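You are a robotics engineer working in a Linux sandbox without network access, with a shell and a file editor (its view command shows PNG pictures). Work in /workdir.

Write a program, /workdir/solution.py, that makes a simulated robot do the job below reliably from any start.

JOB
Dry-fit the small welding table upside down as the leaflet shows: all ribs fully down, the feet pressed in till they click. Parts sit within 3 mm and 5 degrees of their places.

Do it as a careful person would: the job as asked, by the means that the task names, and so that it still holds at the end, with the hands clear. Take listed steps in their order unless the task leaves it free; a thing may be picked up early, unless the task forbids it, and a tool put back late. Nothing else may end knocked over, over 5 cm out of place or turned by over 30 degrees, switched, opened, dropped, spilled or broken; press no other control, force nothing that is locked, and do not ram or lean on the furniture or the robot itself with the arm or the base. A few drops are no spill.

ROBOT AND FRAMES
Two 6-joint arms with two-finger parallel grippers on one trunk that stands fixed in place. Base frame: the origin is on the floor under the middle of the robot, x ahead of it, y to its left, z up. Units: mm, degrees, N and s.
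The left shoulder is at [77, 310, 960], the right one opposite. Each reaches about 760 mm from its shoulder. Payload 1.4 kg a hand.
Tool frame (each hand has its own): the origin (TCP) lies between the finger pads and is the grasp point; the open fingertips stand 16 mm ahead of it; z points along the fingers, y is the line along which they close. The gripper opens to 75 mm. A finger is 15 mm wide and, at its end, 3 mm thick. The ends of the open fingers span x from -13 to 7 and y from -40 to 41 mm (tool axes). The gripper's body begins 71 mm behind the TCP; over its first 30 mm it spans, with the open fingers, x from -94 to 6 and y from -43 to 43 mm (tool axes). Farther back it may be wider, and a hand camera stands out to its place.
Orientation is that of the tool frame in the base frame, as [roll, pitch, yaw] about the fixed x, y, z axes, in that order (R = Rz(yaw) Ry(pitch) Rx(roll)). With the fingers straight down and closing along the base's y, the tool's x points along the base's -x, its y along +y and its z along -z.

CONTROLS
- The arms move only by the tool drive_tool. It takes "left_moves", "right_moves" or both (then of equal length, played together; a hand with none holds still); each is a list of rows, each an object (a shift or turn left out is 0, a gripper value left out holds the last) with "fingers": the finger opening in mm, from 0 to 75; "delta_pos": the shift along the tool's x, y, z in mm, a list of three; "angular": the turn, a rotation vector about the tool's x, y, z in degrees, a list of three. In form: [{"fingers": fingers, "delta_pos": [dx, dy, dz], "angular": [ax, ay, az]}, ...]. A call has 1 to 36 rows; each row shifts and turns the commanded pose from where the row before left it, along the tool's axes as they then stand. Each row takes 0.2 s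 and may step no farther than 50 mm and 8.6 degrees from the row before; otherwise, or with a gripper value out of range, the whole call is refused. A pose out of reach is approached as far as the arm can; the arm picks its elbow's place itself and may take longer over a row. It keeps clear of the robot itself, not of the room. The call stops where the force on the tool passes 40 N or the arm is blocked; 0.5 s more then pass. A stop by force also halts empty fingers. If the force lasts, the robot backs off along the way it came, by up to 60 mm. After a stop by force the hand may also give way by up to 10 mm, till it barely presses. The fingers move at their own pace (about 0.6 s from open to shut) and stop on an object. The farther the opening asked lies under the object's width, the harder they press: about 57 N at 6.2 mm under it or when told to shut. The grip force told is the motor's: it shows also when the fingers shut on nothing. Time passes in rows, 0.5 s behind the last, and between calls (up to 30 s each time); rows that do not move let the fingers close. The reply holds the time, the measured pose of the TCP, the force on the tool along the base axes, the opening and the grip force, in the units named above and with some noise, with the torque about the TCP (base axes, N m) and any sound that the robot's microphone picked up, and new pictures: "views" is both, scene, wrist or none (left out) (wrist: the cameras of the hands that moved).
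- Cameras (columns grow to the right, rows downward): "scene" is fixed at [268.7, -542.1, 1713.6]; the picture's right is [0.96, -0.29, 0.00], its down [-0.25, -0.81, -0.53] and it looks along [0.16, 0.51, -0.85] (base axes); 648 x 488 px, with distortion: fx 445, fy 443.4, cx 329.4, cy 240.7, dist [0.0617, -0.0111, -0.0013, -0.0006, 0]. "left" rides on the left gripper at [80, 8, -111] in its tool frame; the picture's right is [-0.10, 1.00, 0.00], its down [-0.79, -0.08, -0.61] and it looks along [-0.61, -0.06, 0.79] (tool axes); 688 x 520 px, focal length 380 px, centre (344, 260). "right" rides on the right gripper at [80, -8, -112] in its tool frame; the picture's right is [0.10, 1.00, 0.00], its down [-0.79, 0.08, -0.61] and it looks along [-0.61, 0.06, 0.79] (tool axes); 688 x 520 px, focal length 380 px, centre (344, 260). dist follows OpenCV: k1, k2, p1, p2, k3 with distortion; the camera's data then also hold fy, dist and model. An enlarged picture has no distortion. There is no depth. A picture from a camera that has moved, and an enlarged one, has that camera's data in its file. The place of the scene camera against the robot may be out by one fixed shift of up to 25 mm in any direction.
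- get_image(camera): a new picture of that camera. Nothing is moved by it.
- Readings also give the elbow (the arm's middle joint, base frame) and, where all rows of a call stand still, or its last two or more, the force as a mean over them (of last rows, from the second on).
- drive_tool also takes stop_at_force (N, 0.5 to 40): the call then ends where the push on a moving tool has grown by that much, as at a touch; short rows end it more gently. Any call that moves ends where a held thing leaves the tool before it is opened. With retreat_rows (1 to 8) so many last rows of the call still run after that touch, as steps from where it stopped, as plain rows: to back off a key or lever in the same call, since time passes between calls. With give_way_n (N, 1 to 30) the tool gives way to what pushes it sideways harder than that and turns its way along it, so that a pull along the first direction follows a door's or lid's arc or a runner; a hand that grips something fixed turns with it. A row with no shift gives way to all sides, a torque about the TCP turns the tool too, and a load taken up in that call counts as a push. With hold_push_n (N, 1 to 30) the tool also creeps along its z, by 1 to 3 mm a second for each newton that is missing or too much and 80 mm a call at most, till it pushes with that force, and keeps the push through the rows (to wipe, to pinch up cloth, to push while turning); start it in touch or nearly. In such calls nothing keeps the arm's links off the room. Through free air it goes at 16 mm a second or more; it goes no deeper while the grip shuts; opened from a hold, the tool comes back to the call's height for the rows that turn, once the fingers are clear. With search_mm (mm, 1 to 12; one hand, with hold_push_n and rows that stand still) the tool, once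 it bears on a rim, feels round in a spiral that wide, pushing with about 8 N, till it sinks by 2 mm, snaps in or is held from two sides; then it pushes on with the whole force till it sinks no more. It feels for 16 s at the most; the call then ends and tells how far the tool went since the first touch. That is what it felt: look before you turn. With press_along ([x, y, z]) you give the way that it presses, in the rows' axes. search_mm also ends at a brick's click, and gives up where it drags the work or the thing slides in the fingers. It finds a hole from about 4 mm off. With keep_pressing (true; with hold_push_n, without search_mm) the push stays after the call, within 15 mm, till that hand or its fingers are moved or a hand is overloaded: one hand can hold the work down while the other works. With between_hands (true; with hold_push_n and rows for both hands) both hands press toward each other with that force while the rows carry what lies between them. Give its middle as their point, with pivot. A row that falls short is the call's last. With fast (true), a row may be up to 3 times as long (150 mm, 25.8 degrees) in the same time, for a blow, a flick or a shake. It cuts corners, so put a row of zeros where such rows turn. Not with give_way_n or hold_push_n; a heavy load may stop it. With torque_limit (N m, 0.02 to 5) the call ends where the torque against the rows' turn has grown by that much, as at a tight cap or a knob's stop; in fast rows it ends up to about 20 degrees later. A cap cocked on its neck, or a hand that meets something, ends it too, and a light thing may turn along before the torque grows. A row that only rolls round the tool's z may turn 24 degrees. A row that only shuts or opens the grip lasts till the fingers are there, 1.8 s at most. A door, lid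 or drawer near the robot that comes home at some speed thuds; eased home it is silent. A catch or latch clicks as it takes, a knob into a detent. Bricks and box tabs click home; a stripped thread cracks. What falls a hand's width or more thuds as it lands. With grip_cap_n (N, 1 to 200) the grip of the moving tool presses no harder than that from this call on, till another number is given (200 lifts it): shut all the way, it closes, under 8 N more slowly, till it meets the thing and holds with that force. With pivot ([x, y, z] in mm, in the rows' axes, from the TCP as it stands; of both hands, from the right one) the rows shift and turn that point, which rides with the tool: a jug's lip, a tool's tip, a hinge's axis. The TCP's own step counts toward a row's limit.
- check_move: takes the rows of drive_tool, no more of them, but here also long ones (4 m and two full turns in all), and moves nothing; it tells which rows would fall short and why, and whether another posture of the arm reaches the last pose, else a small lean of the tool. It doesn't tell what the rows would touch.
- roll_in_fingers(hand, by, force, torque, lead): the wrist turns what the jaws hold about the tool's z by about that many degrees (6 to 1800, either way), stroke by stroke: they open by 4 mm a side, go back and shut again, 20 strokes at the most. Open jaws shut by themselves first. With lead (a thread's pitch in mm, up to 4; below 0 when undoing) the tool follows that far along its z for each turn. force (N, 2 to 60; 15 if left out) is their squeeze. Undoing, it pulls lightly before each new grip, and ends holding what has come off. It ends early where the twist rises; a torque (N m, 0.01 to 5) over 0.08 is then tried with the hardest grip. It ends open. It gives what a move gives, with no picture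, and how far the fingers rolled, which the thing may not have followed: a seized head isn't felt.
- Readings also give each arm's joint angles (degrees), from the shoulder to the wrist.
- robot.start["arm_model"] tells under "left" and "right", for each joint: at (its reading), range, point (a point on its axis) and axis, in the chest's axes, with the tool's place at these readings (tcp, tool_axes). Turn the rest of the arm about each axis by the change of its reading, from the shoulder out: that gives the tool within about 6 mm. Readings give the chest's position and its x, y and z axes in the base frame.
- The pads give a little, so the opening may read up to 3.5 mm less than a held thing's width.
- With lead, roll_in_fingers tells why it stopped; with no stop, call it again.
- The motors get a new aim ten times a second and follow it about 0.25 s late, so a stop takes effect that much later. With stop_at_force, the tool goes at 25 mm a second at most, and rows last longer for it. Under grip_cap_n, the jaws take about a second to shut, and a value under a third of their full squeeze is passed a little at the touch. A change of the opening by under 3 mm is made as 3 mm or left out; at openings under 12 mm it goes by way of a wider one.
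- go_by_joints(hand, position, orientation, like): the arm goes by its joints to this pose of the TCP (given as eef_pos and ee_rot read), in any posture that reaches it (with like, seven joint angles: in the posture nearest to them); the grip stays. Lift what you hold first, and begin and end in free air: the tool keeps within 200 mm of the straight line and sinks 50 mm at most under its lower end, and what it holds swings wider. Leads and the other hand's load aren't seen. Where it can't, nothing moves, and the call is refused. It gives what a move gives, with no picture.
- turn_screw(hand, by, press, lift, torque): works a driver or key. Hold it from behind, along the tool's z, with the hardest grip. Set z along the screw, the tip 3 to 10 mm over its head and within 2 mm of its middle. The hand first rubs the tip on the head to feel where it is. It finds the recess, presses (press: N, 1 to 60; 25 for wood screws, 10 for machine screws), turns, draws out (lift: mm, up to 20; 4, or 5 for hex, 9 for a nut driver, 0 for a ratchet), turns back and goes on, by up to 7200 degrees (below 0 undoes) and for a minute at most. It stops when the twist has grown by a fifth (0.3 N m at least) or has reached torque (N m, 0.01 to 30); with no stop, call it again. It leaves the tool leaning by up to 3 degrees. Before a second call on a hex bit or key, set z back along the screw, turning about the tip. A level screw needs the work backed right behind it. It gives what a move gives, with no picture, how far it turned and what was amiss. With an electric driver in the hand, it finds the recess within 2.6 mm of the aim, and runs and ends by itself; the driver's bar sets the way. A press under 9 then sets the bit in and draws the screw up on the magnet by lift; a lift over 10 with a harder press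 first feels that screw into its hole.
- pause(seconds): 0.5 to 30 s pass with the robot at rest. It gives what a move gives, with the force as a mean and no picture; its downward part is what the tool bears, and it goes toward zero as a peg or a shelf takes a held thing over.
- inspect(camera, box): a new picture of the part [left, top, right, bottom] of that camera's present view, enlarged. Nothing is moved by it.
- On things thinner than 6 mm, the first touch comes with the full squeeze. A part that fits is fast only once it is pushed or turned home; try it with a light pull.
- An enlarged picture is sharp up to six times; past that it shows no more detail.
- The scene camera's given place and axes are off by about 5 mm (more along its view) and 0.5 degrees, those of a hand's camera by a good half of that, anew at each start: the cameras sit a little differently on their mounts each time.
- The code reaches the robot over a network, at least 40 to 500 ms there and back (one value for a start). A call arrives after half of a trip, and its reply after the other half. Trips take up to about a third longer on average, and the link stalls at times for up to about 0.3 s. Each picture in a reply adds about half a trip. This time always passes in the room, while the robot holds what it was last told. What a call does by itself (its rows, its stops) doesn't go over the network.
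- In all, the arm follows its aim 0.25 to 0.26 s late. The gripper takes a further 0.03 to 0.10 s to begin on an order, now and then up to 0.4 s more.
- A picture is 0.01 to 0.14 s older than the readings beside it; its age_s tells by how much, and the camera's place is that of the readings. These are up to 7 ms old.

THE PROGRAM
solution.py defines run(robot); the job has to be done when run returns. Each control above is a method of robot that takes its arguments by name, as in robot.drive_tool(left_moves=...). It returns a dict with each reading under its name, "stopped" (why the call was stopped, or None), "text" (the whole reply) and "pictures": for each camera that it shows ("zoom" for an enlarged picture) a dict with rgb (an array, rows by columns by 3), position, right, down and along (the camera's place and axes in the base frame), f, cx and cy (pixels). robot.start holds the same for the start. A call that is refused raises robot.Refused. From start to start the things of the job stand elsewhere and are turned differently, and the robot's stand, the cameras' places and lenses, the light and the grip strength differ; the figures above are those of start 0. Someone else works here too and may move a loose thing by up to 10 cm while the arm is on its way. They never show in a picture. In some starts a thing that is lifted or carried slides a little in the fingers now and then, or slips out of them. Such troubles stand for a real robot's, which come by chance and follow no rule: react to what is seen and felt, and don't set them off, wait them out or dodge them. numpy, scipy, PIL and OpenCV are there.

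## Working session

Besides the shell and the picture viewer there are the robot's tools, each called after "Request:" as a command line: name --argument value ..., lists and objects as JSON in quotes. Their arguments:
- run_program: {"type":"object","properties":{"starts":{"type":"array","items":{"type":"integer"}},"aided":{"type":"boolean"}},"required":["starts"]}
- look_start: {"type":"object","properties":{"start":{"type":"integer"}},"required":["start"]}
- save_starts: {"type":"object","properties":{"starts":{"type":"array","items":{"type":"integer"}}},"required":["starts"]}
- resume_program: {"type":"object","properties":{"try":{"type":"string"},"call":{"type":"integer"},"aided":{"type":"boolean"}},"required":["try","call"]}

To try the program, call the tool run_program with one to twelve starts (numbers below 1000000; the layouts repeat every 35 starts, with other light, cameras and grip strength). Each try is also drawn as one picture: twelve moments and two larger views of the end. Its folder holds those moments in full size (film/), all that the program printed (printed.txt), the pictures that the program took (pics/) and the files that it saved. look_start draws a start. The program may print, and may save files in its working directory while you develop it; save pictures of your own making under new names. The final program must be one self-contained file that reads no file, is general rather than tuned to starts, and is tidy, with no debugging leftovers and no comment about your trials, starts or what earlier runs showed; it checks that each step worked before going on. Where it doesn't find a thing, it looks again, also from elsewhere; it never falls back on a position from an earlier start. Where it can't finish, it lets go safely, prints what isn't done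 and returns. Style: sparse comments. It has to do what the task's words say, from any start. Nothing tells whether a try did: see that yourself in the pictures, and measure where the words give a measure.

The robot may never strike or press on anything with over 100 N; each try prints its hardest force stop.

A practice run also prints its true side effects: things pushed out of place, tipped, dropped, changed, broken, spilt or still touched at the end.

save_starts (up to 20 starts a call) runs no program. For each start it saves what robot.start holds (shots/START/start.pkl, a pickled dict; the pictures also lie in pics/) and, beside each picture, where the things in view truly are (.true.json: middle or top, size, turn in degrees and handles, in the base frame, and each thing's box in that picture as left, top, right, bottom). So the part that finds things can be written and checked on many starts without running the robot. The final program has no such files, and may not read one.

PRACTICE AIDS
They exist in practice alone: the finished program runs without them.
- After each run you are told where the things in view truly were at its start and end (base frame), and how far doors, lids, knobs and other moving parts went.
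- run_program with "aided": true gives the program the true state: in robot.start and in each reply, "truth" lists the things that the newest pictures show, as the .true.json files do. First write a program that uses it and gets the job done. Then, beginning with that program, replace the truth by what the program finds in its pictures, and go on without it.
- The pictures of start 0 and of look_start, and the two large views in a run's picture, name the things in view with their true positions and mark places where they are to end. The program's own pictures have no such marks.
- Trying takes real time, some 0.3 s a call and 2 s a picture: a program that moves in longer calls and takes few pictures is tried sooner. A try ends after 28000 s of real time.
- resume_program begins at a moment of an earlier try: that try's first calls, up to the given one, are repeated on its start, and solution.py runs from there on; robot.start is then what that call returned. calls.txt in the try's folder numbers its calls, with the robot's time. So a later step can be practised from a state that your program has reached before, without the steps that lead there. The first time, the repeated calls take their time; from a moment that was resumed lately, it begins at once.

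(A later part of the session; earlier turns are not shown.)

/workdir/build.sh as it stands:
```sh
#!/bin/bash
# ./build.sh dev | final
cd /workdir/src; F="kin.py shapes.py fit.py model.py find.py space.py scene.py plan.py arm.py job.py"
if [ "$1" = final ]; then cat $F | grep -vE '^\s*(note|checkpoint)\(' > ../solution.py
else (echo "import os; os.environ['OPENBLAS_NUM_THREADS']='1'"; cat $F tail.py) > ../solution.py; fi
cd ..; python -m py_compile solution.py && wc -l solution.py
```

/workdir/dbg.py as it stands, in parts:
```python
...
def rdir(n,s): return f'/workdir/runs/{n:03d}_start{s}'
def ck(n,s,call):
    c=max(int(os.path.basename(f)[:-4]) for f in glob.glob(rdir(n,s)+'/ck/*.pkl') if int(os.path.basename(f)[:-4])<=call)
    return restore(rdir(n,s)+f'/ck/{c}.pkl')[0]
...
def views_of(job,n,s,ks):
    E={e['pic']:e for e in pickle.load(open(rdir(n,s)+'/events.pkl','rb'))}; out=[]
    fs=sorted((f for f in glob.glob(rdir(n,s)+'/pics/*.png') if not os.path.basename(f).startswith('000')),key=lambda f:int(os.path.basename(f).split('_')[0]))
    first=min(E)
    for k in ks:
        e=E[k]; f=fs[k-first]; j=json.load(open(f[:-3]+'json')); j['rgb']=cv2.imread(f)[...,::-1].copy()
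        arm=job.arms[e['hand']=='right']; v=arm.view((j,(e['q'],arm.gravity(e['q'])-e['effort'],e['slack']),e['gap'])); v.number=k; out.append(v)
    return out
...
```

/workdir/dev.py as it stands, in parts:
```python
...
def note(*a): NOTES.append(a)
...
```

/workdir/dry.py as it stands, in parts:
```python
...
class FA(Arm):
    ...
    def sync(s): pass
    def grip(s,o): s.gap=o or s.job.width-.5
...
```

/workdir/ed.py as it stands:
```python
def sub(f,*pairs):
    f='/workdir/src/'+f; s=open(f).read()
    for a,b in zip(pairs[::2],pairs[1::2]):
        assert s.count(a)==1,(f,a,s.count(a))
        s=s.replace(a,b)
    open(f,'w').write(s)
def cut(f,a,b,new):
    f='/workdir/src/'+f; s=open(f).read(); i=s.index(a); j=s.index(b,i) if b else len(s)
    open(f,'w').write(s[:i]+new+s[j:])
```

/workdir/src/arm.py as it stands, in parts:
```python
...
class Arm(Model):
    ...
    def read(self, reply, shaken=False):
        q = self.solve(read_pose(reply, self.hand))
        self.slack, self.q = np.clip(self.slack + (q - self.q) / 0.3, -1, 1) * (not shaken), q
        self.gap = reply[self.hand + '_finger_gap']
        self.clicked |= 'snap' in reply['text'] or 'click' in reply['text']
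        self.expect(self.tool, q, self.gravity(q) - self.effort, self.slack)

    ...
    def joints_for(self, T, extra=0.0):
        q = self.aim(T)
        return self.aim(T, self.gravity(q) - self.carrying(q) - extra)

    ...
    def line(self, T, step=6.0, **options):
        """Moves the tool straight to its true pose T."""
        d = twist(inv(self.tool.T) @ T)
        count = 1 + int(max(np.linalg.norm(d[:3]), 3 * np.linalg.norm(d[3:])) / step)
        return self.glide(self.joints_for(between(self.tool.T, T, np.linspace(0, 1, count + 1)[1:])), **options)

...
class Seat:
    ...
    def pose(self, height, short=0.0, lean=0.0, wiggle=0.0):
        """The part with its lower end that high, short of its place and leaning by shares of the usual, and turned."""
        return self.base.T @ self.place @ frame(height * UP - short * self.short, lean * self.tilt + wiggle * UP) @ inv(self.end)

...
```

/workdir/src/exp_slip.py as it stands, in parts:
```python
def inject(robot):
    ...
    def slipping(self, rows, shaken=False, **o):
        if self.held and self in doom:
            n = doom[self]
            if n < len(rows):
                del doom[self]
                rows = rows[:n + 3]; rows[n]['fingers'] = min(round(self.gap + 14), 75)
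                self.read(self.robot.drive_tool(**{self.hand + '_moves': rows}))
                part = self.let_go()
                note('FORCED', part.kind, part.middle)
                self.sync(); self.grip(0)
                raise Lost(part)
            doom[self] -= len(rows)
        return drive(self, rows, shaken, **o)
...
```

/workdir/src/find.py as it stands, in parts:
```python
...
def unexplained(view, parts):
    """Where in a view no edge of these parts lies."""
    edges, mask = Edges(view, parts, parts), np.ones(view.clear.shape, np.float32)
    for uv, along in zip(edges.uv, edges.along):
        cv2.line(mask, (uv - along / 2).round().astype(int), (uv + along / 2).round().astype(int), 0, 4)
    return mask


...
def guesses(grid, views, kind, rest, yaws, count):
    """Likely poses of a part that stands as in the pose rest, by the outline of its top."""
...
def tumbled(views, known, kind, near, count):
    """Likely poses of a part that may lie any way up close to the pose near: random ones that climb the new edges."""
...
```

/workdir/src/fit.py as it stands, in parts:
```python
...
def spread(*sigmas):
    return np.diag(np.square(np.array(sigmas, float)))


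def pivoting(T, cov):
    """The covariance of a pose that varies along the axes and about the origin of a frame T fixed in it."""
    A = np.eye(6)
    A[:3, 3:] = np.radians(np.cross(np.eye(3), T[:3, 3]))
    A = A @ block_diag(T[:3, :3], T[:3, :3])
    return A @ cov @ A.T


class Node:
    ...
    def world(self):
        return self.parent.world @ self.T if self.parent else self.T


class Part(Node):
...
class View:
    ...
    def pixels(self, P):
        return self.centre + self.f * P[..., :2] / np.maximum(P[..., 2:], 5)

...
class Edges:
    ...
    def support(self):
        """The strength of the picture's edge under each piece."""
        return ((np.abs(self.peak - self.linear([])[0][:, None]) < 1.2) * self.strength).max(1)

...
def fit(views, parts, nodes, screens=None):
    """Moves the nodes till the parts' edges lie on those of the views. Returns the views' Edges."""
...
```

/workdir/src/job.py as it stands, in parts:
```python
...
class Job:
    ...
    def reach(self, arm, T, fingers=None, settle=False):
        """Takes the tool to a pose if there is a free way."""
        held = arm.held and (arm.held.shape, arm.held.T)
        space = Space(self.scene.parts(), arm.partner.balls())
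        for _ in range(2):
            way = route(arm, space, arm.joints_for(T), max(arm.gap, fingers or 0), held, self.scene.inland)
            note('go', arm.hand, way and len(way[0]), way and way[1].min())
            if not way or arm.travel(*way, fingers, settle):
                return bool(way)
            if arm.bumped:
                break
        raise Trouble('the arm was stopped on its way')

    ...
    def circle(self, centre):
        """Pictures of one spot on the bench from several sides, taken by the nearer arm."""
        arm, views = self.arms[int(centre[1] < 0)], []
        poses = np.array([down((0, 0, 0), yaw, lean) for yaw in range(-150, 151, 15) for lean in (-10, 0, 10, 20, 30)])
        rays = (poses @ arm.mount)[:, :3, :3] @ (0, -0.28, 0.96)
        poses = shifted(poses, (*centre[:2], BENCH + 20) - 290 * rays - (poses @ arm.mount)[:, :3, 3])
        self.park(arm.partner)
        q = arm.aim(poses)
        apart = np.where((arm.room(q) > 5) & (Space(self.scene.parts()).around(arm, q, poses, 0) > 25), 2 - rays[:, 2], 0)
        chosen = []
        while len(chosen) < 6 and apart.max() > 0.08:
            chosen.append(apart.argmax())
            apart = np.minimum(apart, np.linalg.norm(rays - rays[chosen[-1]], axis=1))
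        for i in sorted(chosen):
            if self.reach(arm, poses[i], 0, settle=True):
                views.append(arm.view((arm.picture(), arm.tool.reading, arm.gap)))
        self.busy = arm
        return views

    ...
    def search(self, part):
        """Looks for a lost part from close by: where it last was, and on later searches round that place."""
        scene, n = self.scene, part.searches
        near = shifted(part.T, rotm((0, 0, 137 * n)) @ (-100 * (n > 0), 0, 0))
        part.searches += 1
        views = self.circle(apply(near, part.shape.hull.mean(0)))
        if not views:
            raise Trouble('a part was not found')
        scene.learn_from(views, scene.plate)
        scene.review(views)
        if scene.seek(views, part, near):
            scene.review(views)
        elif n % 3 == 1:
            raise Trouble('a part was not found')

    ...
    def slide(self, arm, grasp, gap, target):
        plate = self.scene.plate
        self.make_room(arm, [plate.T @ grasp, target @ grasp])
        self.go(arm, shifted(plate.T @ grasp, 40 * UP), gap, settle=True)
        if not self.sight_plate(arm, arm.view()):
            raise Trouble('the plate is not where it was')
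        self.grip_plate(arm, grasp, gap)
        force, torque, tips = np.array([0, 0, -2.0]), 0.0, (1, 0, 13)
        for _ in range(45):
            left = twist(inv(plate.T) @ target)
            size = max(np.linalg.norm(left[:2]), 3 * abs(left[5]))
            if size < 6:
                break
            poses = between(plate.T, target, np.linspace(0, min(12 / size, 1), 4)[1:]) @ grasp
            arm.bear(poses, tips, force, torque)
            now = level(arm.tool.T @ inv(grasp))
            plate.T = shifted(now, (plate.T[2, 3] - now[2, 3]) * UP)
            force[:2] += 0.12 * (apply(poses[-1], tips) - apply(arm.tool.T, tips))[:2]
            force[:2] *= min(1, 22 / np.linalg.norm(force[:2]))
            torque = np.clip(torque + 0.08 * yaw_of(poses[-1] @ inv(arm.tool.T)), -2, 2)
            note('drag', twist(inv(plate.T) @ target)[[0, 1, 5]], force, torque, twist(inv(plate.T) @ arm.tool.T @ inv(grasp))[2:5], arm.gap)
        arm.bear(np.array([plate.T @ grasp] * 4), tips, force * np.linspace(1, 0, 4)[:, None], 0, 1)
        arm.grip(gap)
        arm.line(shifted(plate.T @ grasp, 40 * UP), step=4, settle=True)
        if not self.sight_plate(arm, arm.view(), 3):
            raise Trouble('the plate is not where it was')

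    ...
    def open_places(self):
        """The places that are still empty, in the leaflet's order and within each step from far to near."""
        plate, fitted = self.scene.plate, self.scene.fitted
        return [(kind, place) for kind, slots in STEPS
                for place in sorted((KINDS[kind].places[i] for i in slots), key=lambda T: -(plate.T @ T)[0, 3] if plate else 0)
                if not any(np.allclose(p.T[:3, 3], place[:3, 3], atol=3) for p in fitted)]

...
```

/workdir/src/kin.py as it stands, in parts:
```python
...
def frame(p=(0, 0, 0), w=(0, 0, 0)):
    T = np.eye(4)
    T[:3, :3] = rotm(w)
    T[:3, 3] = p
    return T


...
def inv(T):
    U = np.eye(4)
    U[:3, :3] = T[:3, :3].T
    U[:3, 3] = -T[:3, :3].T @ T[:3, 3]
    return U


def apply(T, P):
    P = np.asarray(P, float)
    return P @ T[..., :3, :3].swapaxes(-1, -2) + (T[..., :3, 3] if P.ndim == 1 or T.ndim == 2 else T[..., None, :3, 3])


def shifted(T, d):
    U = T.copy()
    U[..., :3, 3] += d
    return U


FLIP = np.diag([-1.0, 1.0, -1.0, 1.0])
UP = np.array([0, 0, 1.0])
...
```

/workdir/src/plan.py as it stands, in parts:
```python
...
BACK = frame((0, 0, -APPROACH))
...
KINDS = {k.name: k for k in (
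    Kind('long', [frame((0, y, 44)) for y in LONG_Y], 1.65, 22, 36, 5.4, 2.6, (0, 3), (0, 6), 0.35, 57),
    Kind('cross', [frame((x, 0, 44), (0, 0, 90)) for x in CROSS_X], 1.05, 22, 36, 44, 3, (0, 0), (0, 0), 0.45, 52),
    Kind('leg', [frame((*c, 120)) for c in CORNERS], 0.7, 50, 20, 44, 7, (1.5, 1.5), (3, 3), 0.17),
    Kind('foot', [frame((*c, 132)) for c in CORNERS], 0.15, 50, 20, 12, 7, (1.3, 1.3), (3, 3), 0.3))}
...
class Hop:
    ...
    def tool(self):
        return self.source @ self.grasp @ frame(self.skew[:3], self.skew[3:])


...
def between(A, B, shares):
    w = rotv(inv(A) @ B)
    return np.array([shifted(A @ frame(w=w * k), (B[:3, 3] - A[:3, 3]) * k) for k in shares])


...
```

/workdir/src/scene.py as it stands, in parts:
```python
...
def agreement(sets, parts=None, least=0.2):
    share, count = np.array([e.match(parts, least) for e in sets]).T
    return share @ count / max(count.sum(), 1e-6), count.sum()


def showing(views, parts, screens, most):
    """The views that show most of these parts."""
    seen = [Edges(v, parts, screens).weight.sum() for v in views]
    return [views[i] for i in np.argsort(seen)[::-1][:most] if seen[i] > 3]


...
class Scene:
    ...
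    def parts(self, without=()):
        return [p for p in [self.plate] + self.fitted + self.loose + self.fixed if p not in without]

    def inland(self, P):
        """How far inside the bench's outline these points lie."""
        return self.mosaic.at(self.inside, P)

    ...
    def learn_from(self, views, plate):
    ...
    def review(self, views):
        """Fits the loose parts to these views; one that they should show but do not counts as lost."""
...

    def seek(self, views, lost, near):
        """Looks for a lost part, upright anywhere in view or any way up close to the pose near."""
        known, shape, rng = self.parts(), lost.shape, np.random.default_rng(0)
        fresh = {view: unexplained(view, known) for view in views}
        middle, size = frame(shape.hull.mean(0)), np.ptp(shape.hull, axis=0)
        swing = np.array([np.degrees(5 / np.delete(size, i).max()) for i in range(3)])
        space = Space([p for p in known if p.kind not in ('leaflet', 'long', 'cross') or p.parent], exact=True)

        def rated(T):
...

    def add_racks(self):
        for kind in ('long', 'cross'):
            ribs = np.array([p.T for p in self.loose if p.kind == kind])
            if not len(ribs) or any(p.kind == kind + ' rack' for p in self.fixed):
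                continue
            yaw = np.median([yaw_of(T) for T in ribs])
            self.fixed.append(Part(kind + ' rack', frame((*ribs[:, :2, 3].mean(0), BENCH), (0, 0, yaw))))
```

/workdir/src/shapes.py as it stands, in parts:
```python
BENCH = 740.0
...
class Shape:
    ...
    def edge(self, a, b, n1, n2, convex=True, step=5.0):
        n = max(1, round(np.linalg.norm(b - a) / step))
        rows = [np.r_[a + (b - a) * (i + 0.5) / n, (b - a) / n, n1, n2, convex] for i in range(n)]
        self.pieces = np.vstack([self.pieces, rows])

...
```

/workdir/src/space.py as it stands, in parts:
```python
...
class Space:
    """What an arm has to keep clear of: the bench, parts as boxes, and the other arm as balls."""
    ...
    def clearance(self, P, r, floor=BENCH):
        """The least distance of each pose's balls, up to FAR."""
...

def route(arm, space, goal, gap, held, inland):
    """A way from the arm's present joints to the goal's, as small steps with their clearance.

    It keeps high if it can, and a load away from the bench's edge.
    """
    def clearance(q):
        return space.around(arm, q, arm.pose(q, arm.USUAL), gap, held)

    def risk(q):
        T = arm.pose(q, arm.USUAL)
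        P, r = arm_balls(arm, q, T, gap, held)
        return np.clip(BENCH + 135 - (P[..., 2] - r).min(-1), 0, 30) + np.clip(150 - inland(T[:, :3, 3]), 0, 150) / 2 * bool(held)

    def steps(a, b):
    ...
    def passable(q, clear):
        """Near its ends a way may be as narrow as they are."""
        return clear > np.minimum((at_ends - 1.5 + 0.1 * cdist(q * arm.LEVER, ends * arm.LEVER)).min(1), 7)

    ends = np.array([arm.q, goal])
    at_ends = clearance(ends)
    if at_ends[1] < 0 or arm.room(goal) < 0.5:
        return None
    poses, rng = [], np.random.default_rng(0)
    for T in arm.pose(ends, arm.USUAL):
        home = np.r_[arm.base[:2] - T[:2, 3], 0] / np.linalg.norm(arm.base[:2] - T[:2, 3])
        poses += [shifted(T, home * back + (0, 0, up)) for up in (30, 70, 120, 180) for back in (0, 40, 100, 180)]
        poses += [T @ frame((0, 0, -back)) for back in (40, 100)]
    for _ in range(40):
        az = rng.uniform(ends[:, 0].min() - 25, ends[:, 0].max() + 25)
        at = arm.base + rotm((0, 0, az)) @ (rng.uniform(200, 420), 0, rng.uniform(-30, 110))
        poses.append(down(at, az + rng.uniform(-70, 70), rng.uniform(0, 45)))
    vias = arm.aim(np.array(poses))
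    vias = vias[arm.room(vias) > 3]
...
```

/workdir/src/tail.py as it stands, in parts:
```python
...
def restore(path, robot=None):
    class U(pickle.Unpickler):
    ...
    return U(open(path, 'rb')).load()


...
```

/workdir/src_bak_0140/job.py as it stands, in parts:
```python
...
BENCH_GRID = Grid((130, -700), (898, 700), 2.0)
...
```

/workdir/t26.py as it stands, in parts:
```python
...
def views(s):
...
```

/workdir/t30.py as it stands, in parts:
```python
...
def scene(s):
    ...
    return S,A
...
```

```bash
cd /workdir; cat dry.py; python - <<'E'
from ed import *
sub('space.py','''def route(arm, space, goal, gap, held, inland):
    """A way from the arm's present joints to the goal's, as small steps with their clearance.

    It keeps high if it can, and a load away from the bench's edge.
''','''def route(arm, space, goal, gap, held, inland, height):
    """A way from the arm's present joints to the goal's, as small steps with their clearance.

    It keeps that high over the bench if it can; a load it takes little higher, and away from the bench's edge.
''','''        return np.clip(BENCH + 135 - (P[..., 2] - r).min(-1), 0, 30) + np.clip(150 - inland(T[:, :3, 3]), 0, 150) / 2 * bool(held)
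''','''        above = (P[..., 2] - r).min(-1) - BENCH - height
        fall = np.maximum(above - 20, 0) / 6 + np.clip(150 - inland(T[:, :3, 3]), 0, 150) / 2
        return np.clip(-above, 0, 30) + fall * bool(held)
''','''    poses, rng = [], np.random.default_rng(0)
    for T in arm.pose(ends, arm.USUAL):
''','''    A, B = arm.pose(ends, arm.USUAL)
    poses, rng = [], np.random.default_rng(0)
    for T in between(A, B, (0.2, 0.4, 0.6, 0.8)) if held else ():
        poses += [shifted(T, (back, 0, min(A[2, 3], B[2, 3]) + height - 15 - T[2, 3])) for back in (0, -80)]
    for T in (A, B):
''')
sub('job.py',"""        for _ in range(2):
            way = route(arm, space, arm.joints_for(T), max(arm.gap, fingers or 0), held, self.scene.inland)
""","""        height = 55 if held and arm.held.kind == 'foot' else 135
        for _ in range(2):
            way = route(arm, space, arm.joints_for(T), max(arm.gap, fingers or 0), held, self.scene.inland, height)
""")
E
./build.sh dev
```

```text
from dev import *
import dev,sys,traceback
from t30 import scene as load_scene
CONF={}
dev.CONF=CONF; dev.traceback=traceback; dev.checkpoint=lambda j:None
class FA(Arm):
    def __init__(s,m,st,job):
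        s.__dict__.update(m.__dict__); s.side=1 if s.hand=='left' else -1; s.job=job
        s.mount=inv(read_pose(st,s.hand))@campose(st['pictures'][s.hand]); s.tool,s.held,s.load,s.clicked,s.gap,s.bumped=Node(np.eye(4)),None,0.,False,0,False
        s.sample=View(st['pictures'][s.hand],s.tool,s.mount,0); s.rows=0
        s.q=s.joints_for(Job.parking(s)); s.tool.T=s.pose(s.q)
    def play(s,qs,extra=0.,fingers=None,nudge=0.,shaken=False):
        if s.room(qs).min()<0: s.job.log.append('LIMIT%.0f'%s.room(qs).min())
        s.q=qs[-1]; s.tool.T=s.pose(s.q,s.gravity(s.q)-s.carrying(s.q)-(np.array(extra)[-1] if np.ndim(extra) else 0)); s.rows+=len(qs)
        if fingers is not None: s.gap=fingers
        s.clicked=True; return True
    def sync(s): pass
    def grip(s,o): s.gap=o or s.job.width-.5
    def view(s,shot=None): return s.sample
class DJ(Job):
    def __init__(j,s,rng=None):
        j.scene,A=load_scene(s); st=start(s); j.log=[]
        if rng is not None:
            C=frame((*rng.normal(size=2)*5,0),(0,0,rng.normal()*1.))
            for p in j.scene.parts(): p.T=C@p.T
        j.arms=[FA(m,st,j) for m in A]; j.arms[0].partner,j.arms[1].partner=j.arms[::-1]
        j.busy,j.placed_at,j.setbacks=None,np.eye(4),0
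    def spot(j,*a): pass
    def sight_plate(j,*a): return True
    sight=sight_held=lambda j,*a,**k:True
    def check(j,*a): pass
    def take(j,hop): j.width=hop.width; Job.take(j,hop)
    def pick(j,hop): j.log.append(hop.arm.hand[0]+('%.0f'%hop.cost if hop.final else '>' if hop.target is not None else 'R%.0f>'%hop.cost)); Job.pick(j,hop)
    def grip_plate(j,arm,grasp,gap): arm.line(j.scene.plate.T@grasp)
    def slide(j,arm,grasp,gap,target):
        j.log.append('slide%s%.0f'%((target-j.scene.plate.T)[:2,3].round(),rotv(inv(j.scene.plate.T)@target)[2])); Job.slide(j,arm,grasp,gap,target)
    def hand_over(j,g): r=Job.hand_over(j,g); j.log.append('H' if r else 'NOH'); return r
    def lay_down(j,arm): j.log.append('LAY'); Job.lay_down(j,arm); p=j.scene.lost.pop(); j.scene.loose.append(p)
    def go_on(j,until=None):
        n=0
        while j.open_places() and n<60 and not(until and until()):
            n+=1
            try: j.advance(*j.open_places()[0])
            except Trouble as t:
                j.log.append('!!'+str(t)+'@'+'/'.join(f.name for f in traceback.extract_tb(t.__traceback__)[2:])); j.setbacks+=1
                if j.setbacks>3: break
dev.fit=lambda *a,**k:[]; dev.agreement=lambda *a,**k:(0,0)
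if __name__=='__main__':
    for s in eval(sys.argv[1]):
        if s==16: continue
        t0=time.time(); j=DJ(s,np.random.default_rng(int(sys.argv[2])+s*100) if len(sys.argv)>2 else None); j.go_on()
        print(s,' '.join(j.log),'rows',sum(a.rows for a in j.arms),'%.0fs'%(time.time()-t0),flush=True)
2375 solution.py
```

```bash
cd /workdir; python - <<'E'
s=open('dry.py').read()
s=s.replace("        s.q=qs[-1]; s.tool.T=","        if s.held and len(qs)>18: s.job.H.setdefault(s.held.kind,[]).append(float(np.mean(apply(s.pose(qs[:max(len(qs)-15,1)],s.USUAL)@s.held.T,s.held.shape.hull[0]*(0,0,1))[...,2])-BENCH))\n        s.q=qs[-1]; s.tool.T=")
s=s.replace("j.log=[]\n","j.log=[]; j.H={}\n")
s=s.replace("'rows',sum","{k:(round(np.mean(v)),round(max(v))) for k,v in j.H.items()},'rows',sum")
open('dry.py','w').write(s)
E
(python dry.py "range(0,8)" 1 > dry_a.txt 2>&1 &); python - <<'E'
from dbg import *
for n,s in [(35,54),(35,60),(35,61),(35,63),(35,53)]:
    for l in open(rdir(n,s)+'/log.txt'):
        if 'SEEK' in l or 'FORCED' in l: print(s,l.strip())
E
```

```text
54 130 306 FORCED long [378.8 -3.6 778.0]
54 146 356 SEEK long -163.47 0.87 362.92 [377.4 35.8 764.8] 0.87
54 154 416 FORCED long [379.1 -2.8 801.7]
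54 169 463 SEEK long 397.94 0.91 943.28 [374.7 -0.9 765.7] 0.09
54 203 596 FORCED long [369.2 -103.4 803.2]
54 219 645 SEEK long 639.90 0.93 1084.28 [366.1 -97.6 771.3] 0.29
54 260 792 SEEK long -82.63 0.76 466.13 [374.6 -0.6 770.1] 179.57
60 416 1180 FORCED leg [274.2 -40.1 880.4]
60 432 1234 SEEK leg 3.13 0.91 156.11 [273.9 -39.4 806.0] 0.66
60 446 1306 SEEK leg -55.49 0.40 123.42 [211.8 30.9 800.8] 3.06
60 494 1432 SEEK leg 2.11 0.87 204.37 [291.0 94.2 805.9] 179.59
60 508 1511 SEEK leg 96.78 0.84 259.28 [271.8 -39.7 806.8] 0.39
60 621 1860 FORCED foot [299.9 -530.7 772.9]
60 637 1910 SEEK foot 87.43 0.75 205.74 [297.7 -527.3 752.3] 3.13
61 57 126 FORCED long [416.8 164.5 847.1]
61 73 172 SEEK long -62.29 0.69 889.75 [403.6 170.3 773.1] 0.22
61 204 565 FORCED cross [410.4 -97.0 816.9]
61 219 613 SEEK cross 218.22 0.93 478.88 [408.2 -98.8 767.5] 0.58
61 392 1088 FORCED leg [405.5 -43.0 1003.0]
61 408 1134 SEEK leg 80.42 0.79 300.02 [426.7 -0.5 793.9] 57.93
61 491 1407 FORCED leg [472.1 -37.7 943.8]
61 506 1455 SEEK leg 135.82 0.86 204.54 [525.9 72.5 754.6] 89.83
61 562 1652 FORCED leg [343.4 182.8 947.5]
61 577 1698 SEEK leg -63.52 0.38 109.22 [292.7 -17.7 804.0] 5.40
61 591 1763 SEEK leg -28.77 0.80 168.88 [463.1 56.5 805.5] 0.33
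61 639 1871 SEEK leg 251.78 0.94 296.75 [456.5 317.7 754.5] 89.76
61 817 2389 SEEK foot 71.29 0.76 177.00 [253.4 -56.7 752.5] 3.39
63 134 314 FORCED long [450.0 2.7 800.5]
63 149 358 SEEK long -14.43 0.79 908.23 [449.3 2.0 766.0] 0.52
63 235 612 FORCED cross [526.0 -336.1 852.6]
63 251 660 SEEK cross 124.47 0.77 572.27 [521.7 -335.5 772.7] 1.00
63 482 1304 FORCED leg [536.7 144.4 879.5]
63 498 1348 SEEK leg 56.75 0.91 142.57 [533.5 144.2 805.7] 0.26
63 576 1560 FORCED leg [516.4 387.0 884.0]
63 591 1606 SEEK leg 156.73 0.85 272.55 [508.8 384.7 801.7] 0.47
63 630 1733 FORCED leg [615.3 445.2 930.1]
63 645 1772 SEEK leg 197.67 0.74 442.82 [550.4 424.1 755.8] 89.85
53 89 204 FORCED long [477.4 360.1 852.2]
53 105 250 SEEK long 316.01 0.89 918.12 [471.1 358.5 774.5] 0.46
53 141 390 FORCED long [378.0 -74.4 800.6]
53 157 442 SEEK long 500.42 0.87 970.28 [374.7 -75.7 771.0] 0.09
53 245 726 FORCED cross [406.1 -22.8 851.5]
53 261 774 SEEK cross 323.23 0.91 626.17 [443.8 -47.8 786.6] 78.62
53 642 1845 FORCED foot [263.1 -112.4 907.4]
53 657 1891 SEEK foot 9.89 0.80 176.10 [267.8 -221.4 769.9] 95.35
53 843 2421 SEEK foot 110.82 0.80 216.57 [415.2 -386.1 752.8] 74.90
```

```bash
cd /workdir; python - <<'E'
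from ed import *
cut('scene.py',"    def seek(self","    def add_racks",'''    def seek(self, views, lost, near, places=()):
        """Looks for a lost part: upright anywhere in view, in one of these places, or any way up close to the pose near."""
        known, shape, way, rng = self.parts(), lost.shape, KINDS[lost.kind], np.random.default_rng(0)
        fresh = {view: unexplained(view, known) for view in views}
        middle, size = frame(shape.hull.mean(0)), np.ptp(shape.hull, axis=0)
        swing = np.array([np.degrees(5 / np.delete(size, i).max()) for i in range(3)])
        solid = [p for p in known if p.kind not in ('leaflet', 'long', 'cross') or p.parent]

        def sunk(T):
            """How many of the part's points lie within other things; racks and the plate have slots for an upright rib."""
            if any(np.linalg.norm((T - place)[:2, 3]) < 3 and abs(T[2, 2]) > 0.99 for place in places):
                return 0
            space = Space([p for p in solid if p.kind in KINDS or not way.rib or T[2, 2] < 0.97], exact=True)
            return (space.clearance(apply(T, shape.pieces[:, :3])[:, None], np.zeros(1), BENCH - 2) < -1).sum()

        def rated(T):
            """How much more of the pictures a pose explains, and the share of its edges that they bear out."""
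            part = Part(lost.kind, T, pivoting(middle, spread(2.5, 2.5, 2.5, *swing)))
            best = showing(views, [part], known + [part], 6) if len(views) > 6 else views
            sets, gain = fit(best or views[:1], [part], [part], known + [part]), 0
            for edges in sets:
                new = fresh[edges.view][tuple(edges.uv[:, ::-1].astype(int).T)]
                gain += edges.weight @ np.minimum(2.2 * edges.support() - 1.1, new)
            return gain - 10 * sunk(part.T), agreement(sets)[0], part.T

        starts = tumbled(showing(views, [Part('plate', near)], [], 6) or views, known, lost.kind, near, 40)
        starts += [T for rest in way.rests for _, T in guesses(BENCH_GRID, views, lost.kind, *rest, 10)]
        starts += [shifted(T, z * UP) for T in places for z in np.arange(0, way.depth + 3, 6)]
        found = [rated(T) for T in starts]
        flips = [frame(w=90 * n * axis) for axis in np.eye(3) for n in ((1, 2, 3) if lost.kind == 'foot' else (2,))]
        for _ in range(3):
            for *_, T in sorted(found, key=lambda f: -f[0])[:3]:
                moves = flips + [frame(rng.normal(size=3) * 4, rng.normal(size=3) * swing * 2) for _ in range(6)]
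                found += [rated(T @ middle @ move @ inv(middle)) for move in moves]
        gain, share, T = max(found, key=lambda f: f[0])
        note('SEEK', lost.kind, gain, share, sunk(T), apply(T, middle[:3, 3]), np.degrees(np.arccos(T[2, 2])))
        if share > 0.64 and gain > 30:
            lost.T = T @ middle @ FLIP @ inv(middle) if lost.kind == 'leg' and T[2, 2] < 0 else T
            self.lost.remove(lost)
            self.loose.append(lost)
        return lost in self.loose

''')
sub('scene.py',"""    def seek(self, views, lost, near, places=()):
        \"\"\"Looks for a lost part: upright anywhere in view, in one of these places, or any way up close to the pose near.\"\"\"
""","""    def empty(self, place):
        return not any(np.allclose(p.T[:3, 3], place[:3, 3], atol=3) for p in self.fitted)

    def seek(self, views, lost, near):
        \"\"\"Looks for a lost part: upright anywhere in view, in one of its places, or any way up close to the pose near.\"\"\"
""","""        solid = [p for p in known if p.kind not in ('leaflet', 'long', 'cross') or p.parent]
""","""        solid = [p for p in known if p.kind not in ('leaflet', 'long', 'cross') or p.parent]
        places = [self.plate.T @ place for place in way.places if self.empty(place)]
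""")
sub('job.py',"""        plate, fitted = self.scene.plate, self.scene.fitted
""","""        plate = self.scene.plate
""","""                if not any(np.allclose(p.T[:3, 3], place[:3, 3], atol=3) for p in fitted)]""","""                if self.scene.empty(place)]""")
E
./build.sh dev; cat > t52.py <<'E'
from dbg import *
import dev,sys,time
def replay(n,s,c):
    cc=max(int(os.path.basename(f)[:-4]) for f in glob.glob(rdir(n,s)+'/ck/*.pkl') if int(os.path.basename(f)[:-4])<c)
    j,_,pic=restore(rdir(n,s)+f'/ck/{cc}.pkl')
    nx=[int(os.path.basename(f)[:-4]) for f in glob.glob(rdir(n,s)+'/ck/*.pkl') if int(os.path.basename(f)[:-4])>=c]
    last=min(restore(rdir(n,s)+f'/ck/{min(nx)}.pkl')[2],pic+6) if nx else pic+6
    V=views_of(j,n,s,range(pic+1,last+1)); S=j.scene
    lost=sorted(S.lost,key=lambda p:p.searches)[0]
    S.learn_from(V,S.plate); S.review(V)
    return j,V,lost
if __name__=='__main__':
    out=[]
    dev.note=lambda *a: out.append(a) if a[0]=='SEEK' else None
    for s,c in eval(sys.argv[2]):
        j,V,lost=replay(int(sys.argv[1]),s,c); t=time.time()
        r=j.scene.seek(V,lost,lost.T); a=out[-1]
        print(s,c,r,a[1],round(a[2]),round(a[3],2),a[4],a[5].round(),round(a[6]),'%.0fs'%(time.time()-t),flush=True)
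E
python t52.py 35 "[(54,146),(60,432),(61,73),(63,149),(63,498),(53,657),(52,613)]"; cat dry_a.txt
```

```text
2386 solution.py
54 146 False long -10 0.94 0 [431. 188. 773.] 0 26s
60 432 True leg 63 0.91 0 [274. -39. 806.] 1 21s
61 73 True long 185 0.68 0 [404. 170. 773.] 0 25s
63 149 True long 266 0.79 0 [449.   2. 766.] 1 26s
63 498 True leg 61 0.92 0 [533. 144. 806.] 0 25s
53 657 False foot 9 0.95 0 [ 264. -111.  867.] 6 23s
52 613 False foot 13 0.92 0 [ 286. -158.  867.] 4 21s
0 slide[-60.   0.]-45 l4 l4 l5 l5 r6 r6 r9 r7 r5 r6 l8 l11 l3 l4 l13 r7 r6 r5 {'long': (59, 111), 'cross': (89, 118), 'leg': (96, 139), 'foot': (125, 142)} rows 4574 10s
1 l15 l10 l4 l4 r4 r3 r15 r8 r3 r3 r6 l9 r5 l3 r7 r10 r4 l12 {'long': (78, 142), 'cross': (92, 139), 'leg': (91, 132), 'foot': (128, 142)} rows 4679 12s
2 l6 l6 l10 l20 r4 r4 r7 r6 r3 r3 r12 r17 l4 l8 r9 r6 r5 r9 {'long': (71, 134), 'cross': (95, 156), 'leg': (92, 133), 'foot': (130, 142)} rows 4565 16s
3 slide[-40. -30.]-30 l4 l4 l5 l6 r4 r4 r5 r5 r4 r4 l9 l13 l3 l6 r8 r6 r6 lR24> l5 {'long': (71, 152), 'cross': (93, 169), 'leg': (97, 152), 'foot': (116, 163)} rows 4824 19s
4 slide[-120.   30.]0 l4 l4 l5 l6 r4 r3 r7 r5 r3 r3 l7 r12 l15 l> r3 r9 r6 r7 r8 {'long': (59, 110), 'cross': (101, 168), 'leg': (85, 147), 'foot': (128, 143)} rows 4863 14s
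5 slide[-100.  -30.]-45 l4 l4 l6 l7 r6 r5 r14 r10 r6 r6 l9 l16 l19 l> r3 l13 r7 r5 r4 {'long': (65, 128), 'cross': (92, 139), 'leg': (84, 133), 'foot': (125, 142)} rows 4810 12s
6 l> r> slide[-140.    0.]15 l7 l6 l5 l15 r4 r6 r5 r5 r7 r8 l14 l4 l8 lR70> l8 r6 r12 r4 r6 {'leg': (86, 135), 'foot': (107, 143), 'long': (62, 117), 'cross': (92, 143)} rows 5175 15s
7 l9 l7 l4 l4 r4 r5 r4 r4 r7 r10 r8 l5 l8 l14 r6 l7 r4 l6 {'long': (74, 151), 'cross': (88, 138), 'leg': (97, 147), 'foot': (125, 141)} rows 4560 11s
```

```bash
cd /workdir; cat > t53.py <<'E'
from t52 import *
ims=[]
for s,c in [(53,657),(52,613)]:
    j,V,lost=replay(35,s,c); S=j.scene; known=S.parts()
    for place in [S.plate.T@p for p in KINDS['foot'].places if S.empty(p)]:
        for z in (0,6,12):
            part=Part('foot',shifted(place,z*UP),pivoting(frame(lost.shape.hull.mean(0)),spread(2.5,2.5,2.5,9,9,9)))
            sets=fit(V,[part],[part],known+[part]); g=0
            for e in sets:
                new=unexplained(e.view,known)[tuple(e.uv[:,::-1].astype(int).T)]; g+=e.weight@np.minimum(2.2*e.support()-1.1,new)
            print(s,z,part.middle.round(),np.round(agreement(sets),2),round(g))
    P=np.array({53:[264,-111,867],52:[286,-158,867]}[s],float); row=[]
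    for v in V:
        uv=v.pixels(apply(inv(v.camera),P)).astype(int)
        im=cv2.copyMakeBorder(np.ascontiguousarray(v.rgb[...,::-1]),300,300,300,300,0)
        uv=np.clip(uv,-200,800)+300
        crop=im[uv[1]-70:uv[1]+70,uv[0]-70:uv[0]+70]
        row.append(cv2.resize(crop,(240,240)) if crop.size else np.zeros((240,240,3),np.uint8))
    ims.append(np.hstack(row+[np.zeros((240,240,3),np.uint8)]*(6-len(row))))
cv2.imwrite('v/m.png',np.vstack(ims))
E
python t53.py | grep -v review
```

```text
53 0 [ 263. -112.  866.] [ 0.89 31.05] 6
53 6 [ 263. -111.  869.] [ 0.88 36.51] 7
53 12 [ 263. -111.  878.] [ 0.8 34.8] 1
53 0 [239.  22. 867.] [  0.65 102.85] -31
53 6 [239.  22. 869.] [  0.65 108.99] -32
53 12 [240.  22. 875.] [  0.6  107.42] -40
52 0 [ 421. -163.  866.] [ 0.61 30.21] -5
52 6 [ 420. -161.  871.] [ 0.52 24.72] -5
52 12 [ 418. -163.  879.] [ 0.47 25.51] -6
52 0 [ 287. -160.  867.] [ 0.77 25.35] 7
52 6 [ 291. -161.  867.] [ 0.71 30.36] 3
52 12 [ 288. -161.  880.] [ 0.51 37.15] -3
52 0 [292.  73. 867.] [1.   6.36] 2
52 6 [291.  73. 872.] [0.82 6.39] 1
52 12 [291.  73. 879.] [0.79 5.93] 1
```

View /workdir/v/m.png

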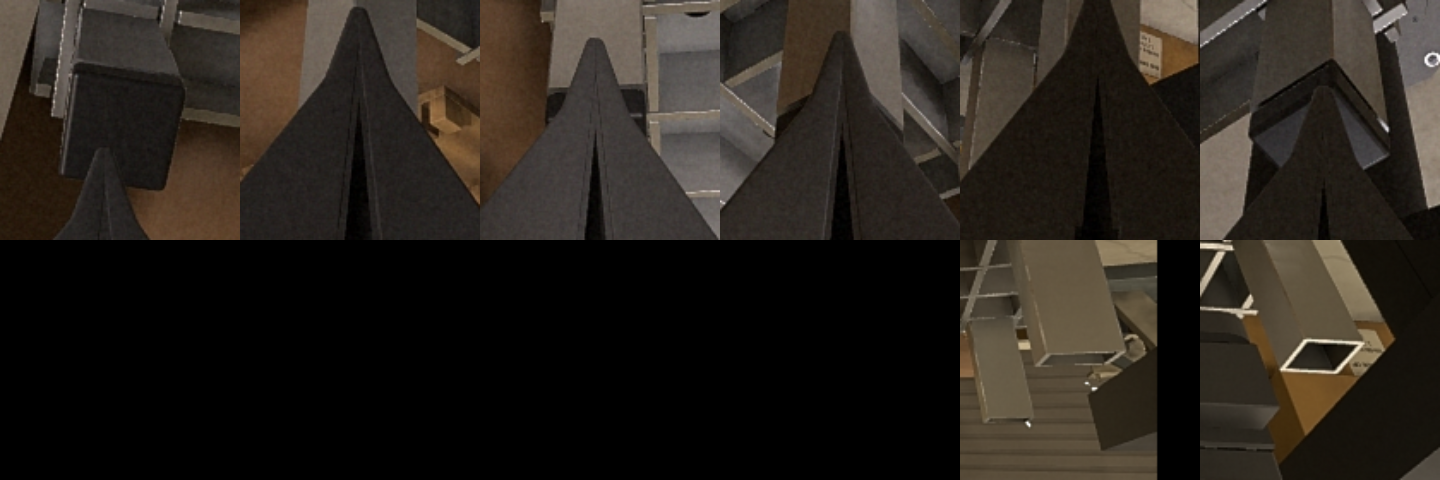

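```bash
cd /workdir; python - <<'E'
from ed import *
sub('job.py','''        """Pictures of one spot on the bench from several sides, taken by the nearer arm."""''','''        """Pictures of one spot from several sides, taken by the nearer arm."""''',
"shifted(poses, (*centre[:2], BENCH + 20) - 290 * rays","shifted(poses, centre - 290 * rays",
"""        views = self.circle(apply(near, part.shape.hull.mean(0)))
""","""        xy = apply(near, part.shape.hull.mean(0))[:2]
        below = [p.world[2, 3] for p in scene.fitted if p.kind == 'leg' and np.linalg.norm(p.middle[:2] - xy) < 25]
        views = self.circle(np.r_[xy, max(below, default=BENCH + 20)])
""")
s=open('src/exp_slip.py').read()
s=s.replace("self.sync(); self.grip(0)","self.sync(); self.line(self.tool.T @ BACK); self.grip(0)")
open('src/exp_slip.py','w').write(s)
E
./build.sh dev; cat src/fit.py
```

```text
2388 solution.py


def twist(T):
    return np.r_[T[:3, 3], rotv(T)]


def spread(*sigmas):
    return np.diag(np.square(np.array(sigmas, float)))


def pivoting(T, cov):
    """The covariance of a pose that varies along the axes and about the origin of a frame T fixed in it."""
    A = np.eye(6)
    A[:3, 3:] = np.radians(np.cross(np.eye(3), T[:3, 3]))
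    A = A @ block_diag(T[:3, :3], T[:3, :3])
    return A @ cov @ A.T


class Node:
    """A pose on its parent, with the value and covariance (own axes, mm and degrees) expected of it."""

    def __init__(self, T, cov=None, parent=None):
        self.parent = parent
        self.expect(T, cov)

    def expect(self, T, cov):
        self.T, self.T0, self.cov, self.post = T.copy(), T.copy(), cov, cov

    def chain(self):
        return (self.parent.chain() if self.parent else []) + [self]

    @property
    def world(self):
        return self.parent.world @ self.T if self.parent else self.T


class Part(Node):
    def __init__(self, kind, T, cov=None, parent=None, shape=None):
        super().__init__(T, cov, parent)
        self.kind, self.shape, self.searches, self.hops = kind, shape or SHAPES[kind], 0, 0

    @property
    def middle(self):
        return apply(self.world, self.shape.hull.mean(0))


def gripper_hulls(gap):
    """Convex pieces of the fingers and the gripper's body, in the tool frame."""
    levels = [(16.5, -4, 3), (-6, -16, 7.5), (-58, -70, 24), (-72, -94, 26)]
    hulls = [[(x, y, z) for x in (-94, 14) for y in (-52, 52) for z in (-62, -90)]]
    for side in (-1, 1):
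        for pair in zip(levels, levels[1:]):
            hulls.append([(x, side * (gap / 2 + y), z) for z, back, thick in pair for x in (back, 7) for y in (0, thick)])
    return np.array(hulls, float)


class View:
    """A hand camera's picture; tool is the node of that hand's true pose."""

    def __init__(self, picture, tool, mount, gap):
        self.rgb, self.tool, self.mount = picture['rgb'], tool, mount
        self.f, self.centre = picture['f'], np.array([picture['cx'], picture['cy']]) - 0.5
        self.log = cv2.GaussianBlur(np.log(self.rgb.astype(np.float32) + 12), (0, 0), 0.7)
        self.size = np.array(self.rgb.shape[1::-1])
        mask = np.zeros(self.rgb.shape[:2], np.uint8)
        for hull in gripper_hulls(gap):
            cv2.fillConvexPoly(mask, cv2.convexHull(self.pixels(apply(inv(mount), hull)).astype(np.int32)), 1)
        grow = 2 * int(self.f / 65) + 1
        self.clear = cv2.dilate(mask, np.ones((grow, grow), np.uint8)) == 0

    @property
    def camera(self):
        return self.tool.world @ self.mount

    def pixels(self, P):
        return self.centre + self.f * P[..., :2] / np.maximum(P[..., 2:], 5)

    def project(self, P):
        return self.pixels(apply(inv(self.camera), P))

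    def cover(self, centres, radii):
        """Blanks out some balls."""
        P, mask = apply(inv(self.camera), centres), np.zeros(self.clear.shape, np.uint8)
        for uv, p, r in zip(self.pixels(P), P, radii):
            if p[2] > r + 10:
                cv2.circle(mask, np.clip(uv, -5000, 5000).astype(int), int((r + 2) * self.f * np.linalg.norm(p) / p[2] ** 2) + 2, 1, -1)
        self.clear &= mask == 0

    def shows(self, uv, border=3):
        inside = np.all((uv > border) & (uv < self.size - 1 - border), -1)
        ij = np.clip(uv, 0, self.size - 1).astype(int)
        return inside & self.clear[ij[..., 1], ij[..., 0]]


def hidden(P, eye, parts, shrink=0.25):
    """Which of the points P are behind a part when seen from the eye."""
    out = np.zeros(len(P), bool)
    for part in parts:
        U = inv(part.world)
        o, d = apply(U, eye), (P - eye) @ U[:3, :3].T
        d = 1 / np.where(np.abs(d) < 1e-6, 1e-6, d)
        boxes = part.shape.boxes + [[shrink], [-shrink]]
        todo = np.flatnonzero(~out)
        for B in (part.shape.hull[None], boxes):
            a, b = (B[:, 0] - o) * d[todo, None], (B[:, 1] - o) * d[todo, None]
            near, far = np.minimum(a, b).max(-1), np.maximum(a, b).min(-1)
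            todo = todo[((near < far) & (near < 1) & (far > 0)).any(1)]
        out[todo] = True
    return out


class Edges:
    """The edge pieces of some parts that a view should show, and the picture's edges beside each."""

    def __init__(self, view, parts, screens):
        self.view, self.parts = view, parts
        eye, rows = view.camera[:3, 3], [np.zeros((0, 10))]
        for k, part in enumerate(parts):
            S, W = part.shape.pieces, part.world
            ray = apply(inv(W), eye) - S[:, :3]
            a, b = (S[:, 6:9] * ray).sum(1) > 0, (S[:, 9:12] * ray).sum(1) > 0
            S = S[np.where(S[:, 12] > 0, a | b, a & b)]
            rows.append(np.c_[np.full(len(S), k), S[:, :3], apply(W, S[:, :3]), S[:, 3:6] @ W[:3, :3].T])
        R = np.vstack(rows)
        a, b = view.project(R[:, 4:7] - R[:, 7:] / 2), view.project(R[:, 4:7] + R[:, 7:] / 2)
        ahead = apply(inv(view.camera), R[:, 4:7])[:, 2] > 25
        keep = np.flatnonzero(ahead & view.shows(a) & view.shows(b) & (np.linalg.norm(b - a, axis=1) > 1.5))
        keep = keep[~hidden(R[keep, 4:7], eye, screens)]
        uv, along = view.project(R[keep, 4:7]), (b - a)[keep]
        length = np.linalg.norm(along, axis=1)
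        normal = along[:, ::-1] * [-1, 1] / length[:, None]
        i, j = cKDTree(uv).query_pairs(10, output_type='ndarray').T
        apart = np.abs(((uv[j] - uv[i]) * normal[i]).sum(1))
        beside = np.abs(((uv[j] - uv[i]) * along[i]).sum(1)) < 0.6 * length[i] ** 2
        merged = beside & (apart > 0.5) & (apart < 2.2) & (np.abs((normal[i] * normal[j]).sum(1)) > 0.9)
        alone = np.ones(len(keep), bool)
        alone[i[merged]] = alone[j[merged]] = False
        self.owner, self.local = R[keep[alone], 0].astype(int), R[keep[alone], 1:4]
        self.uv, self.along, self.normal = uv[alone], along[alone], normal[alone]
        self.weight = np.clip(length[alone] / 8, 0.25, 1)

    def search(self, reach, keep=6):
        self.peak, self.strength = np.zeros((2, len(self.uv), keep))
        if not len(self.uv):
            return
        t = np.arange(-reach - 2, reach + 3)
        at = self.uv[:, None] + self.normal[:, None] * t[:, None]
        profile = 0
        for s in np.linspace(-0.36, 0.36, 5):
            grid = (at + s * self.along[:, None]).astype(np.float32)
            profile = profile + cv2.remap(self.view.log, grid, None, cv2.INTER_LINEAR, borderMode=cv2.BORDER_REPLICATE) / 5
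        d = (profile[:, 2:] - profile[:, :-2]) / 2
        grey = d.mean(-1)
        g = np.sqrt(grey ** 2 + 2 * ((d - grey[..., None]) ** 2).mean(-1))
        a, b, c = g[:, :-2], g[:, 1:-1], g[:, 2:]
        top = np.where((b > a) & (b >= c) & self.view.shows(at[:, 2:-2], 1), b, 0)
        place = t[2:-2] + 0.5 * (a - c) / np.minimum(a - 2 * b + c, -1e-6)
        best = np.argsort(-top, 1)[:, :keep]
        top = np.take_along_axis(top, best, 1)
        self.peak = np.take_along_axis(place, best, 1)
        self.strength = top ** 2 / (top ** 2 + 0.018 ** 2) * (0.6 + 0.4 * top / (top[:, :1] + 1e-6))

    def linear(self, nodes):
        """How far each piece now lies from where it was sought, and how that changes with the nodes."""
        view, U = self.view, inv(self.view.camera)
        P, J = np.zeros((len(self.uv), 3)), np.zeros((len(self.uv), 6 * len(nodes)))
        for k, part in enumerate(self.parts):
            P[self.owner == k] = apply(U @ part.world, self.local[self.owner == k])
        n = self.normal
        grad = view.f / P[:, 2:] * np.c_[n, -(n * P[:, :2]).sum(1) / P[:, 2]]
        for i, node in enumerate(nodes):
            sign = np.array([float(node in p.chain()) for p in self.parts])[self.owner] - (node is view.tool)
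            M = U @ node.world
            J[:, 6 * i:6 * i + 6] = sign[:, None] * np.c_[grad @ M[:3, :3], np.radians(np.cross(P - M[:3, 3], grad)) @ M[:3, :3]]
        return ((view.pixels(P) - self.uv) * n).sum(1), J

    def support(self):
        """The strength of the picture's edge under each piece."""
        return ((np.abs(self.peak - self.linear([])[0][:, None]) < 1.2) * self.strength).max(1)

    def match(self, parts=None, least=0.2):
        """The share of the pieces that lie on an edge of the picture, and their number."""
        good = self.support() > least
        use = np.isin(self.owner, [k for k, p in enumerate(self.parts) if parts is None or p in parts])
        w = self.weight[use]
        return float(w @ good[use] / max(w.sum(), 1e-6)), float(w.sum())


def best_offset(t0, J, peak, strength, weight, reach, rng):
    """Anneals over the whitened offset z for the most edge under the pieces at t0 + J z."""
    if len(t0) > 350:
        pick = rng.choice(len(t0), 350, replace=False)
        t0, J, peak, strength, weight = t0[pick], J[pick], peak[pick], strength[pick], weight[pick]
    _, s, Vt = np.linalg.svd(np.vstack([J / np.sqrt(len(J)), 1e-4 * np.eye(J.shape[1])]), full_matrices=False)
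    A = (J @ Vt.T).astype(np.float32)
    grid = np.arange(-reach - 3, reach + 3.1, 0.5)
    base = np.arange(len(t0)) * len(grid)
    Z = rng.normal(size=(2500, len(s))) * np.minimum(1, 3 * s) * 1.2
    blur = max(s[0] / 3, 1.2)
    while True:
        table = (strength[..., None] * np.exp(-0.5 * ((grid - peak[..., None]) / blur) ** 2)).max(1)
        table = ((table - 0.5 * table.mean(1, keepdims=True)) * weight[:, None]).astype(np.float32).ravel()
        for _ in range(2):
            index = np.clip((t0 - grid[0] + Z.astype(np.float32) @ A.T) * 2 + 0.5, 0, len(grid) - 1).astype(np.int32)
            score = table[base + index].sum(1) - 0.5 * (Z ** 2).sum(1)
            elite = []
            for i in np.argsort(-score)[:300]:
                if not elite or np.linalg.norm((Z[elite] - Z[i]) * s, axis=1).min() > 0.6 * blur:
                    elite.append(i)
                    if len(elite) == 24:
                        break
            top = Z[elite]
            step = np.minimum(0.55 * blur / s, 0.6)
            Z = np.vstack([top, np.repeat(top, 36, 0) + rng.normal(size=(36 * len(top), len(s))) * step])
        if blur < 1.0:
            return top[0] @ Vt
        blur /= 1.6


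def fit(views, parts, nodes, screens=None):
    """Moves the nodes till the parts' edges lie on those of the views. Returns the views' Edges."""
    screens = parts if screens is None else screens
    cov = block_diag(*[n.cov for n in nodes])
    prior, rng = np.linalg.inv(cov), np.random.default_rng(0)

    def step(delta):
        for n, d in zip(nodes, delta.reshape(-1, 6)):
            n.T = n.T @ frame(d[:3], d[3:])

    def gather(sets):
        t, J = (np.concatenate(x) for x in zip(*[e.linear(nodes) for e in sets]))
        return (t, J, *(np.concatenate([getattr(e, k) for e in sets]) for k in ('peak', 'strength', 'weight')))

    root = np.linalg.cholesky(block_diag(*[n.post for n in nodes]))
    for scale in (1.0, 0.3):
        sets = [Edges(v, parts, screens) for v in views]
        sigma = np.concatenate([np.linalg.norm(e.linear(nodes)[1] @ root, axis=1) for e in sets]) * scale
        if len(sigma) < 4 or np.percentile(sigma, 90) < 0.8:
            break
        reach = int(np.clip(3 * np.percentile(sigma, 90), 6, 90))
        for e in sets:
            e.search(reach, 6 + reach // 10)
        t, J, peak, strength, weight = gather(sets)
        step(scale * root @ best_offset(t, scale * J @ root, peak, strength, weight, reach, rng))
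    for widths in ((2.0, 1.4, 1.0), (1.0, 0.8, 0.7, 0.7)):
        sets = [Edges(v, parts, screens) for v in views]
        for e in sets:
            e.search(6, 4)
        for width in widths:
            t, J, peak, strength, weight = gather(sets)
            off = peak - t[:, None]
            like = strength * np.exp(-0.5 * (off / width) ** 2)
            pick = like.argmax(1)[:, None]
            off, like = np.take_along_axis(off, pick, 1)[:, 0], np.take_along_axis(like, pick, 1)[:, 0]
            w = weight * like / (like + 0.15) / 0.8 ** 2
            H = J.T @ (J * w[:, None]) + prior
            step(np.linalg.solve(H, J.T @ (w * off) - prior @ np.concatenate([twist(inv(n.T0) @ n.T) for n in nodes])))
    post = np.linalg.inv(H)
    for i, n in enumerate(nodes):
        n.post = post[6 * i:6 * i + 6, 6 * i:6 * i + 6]
    return sets
```

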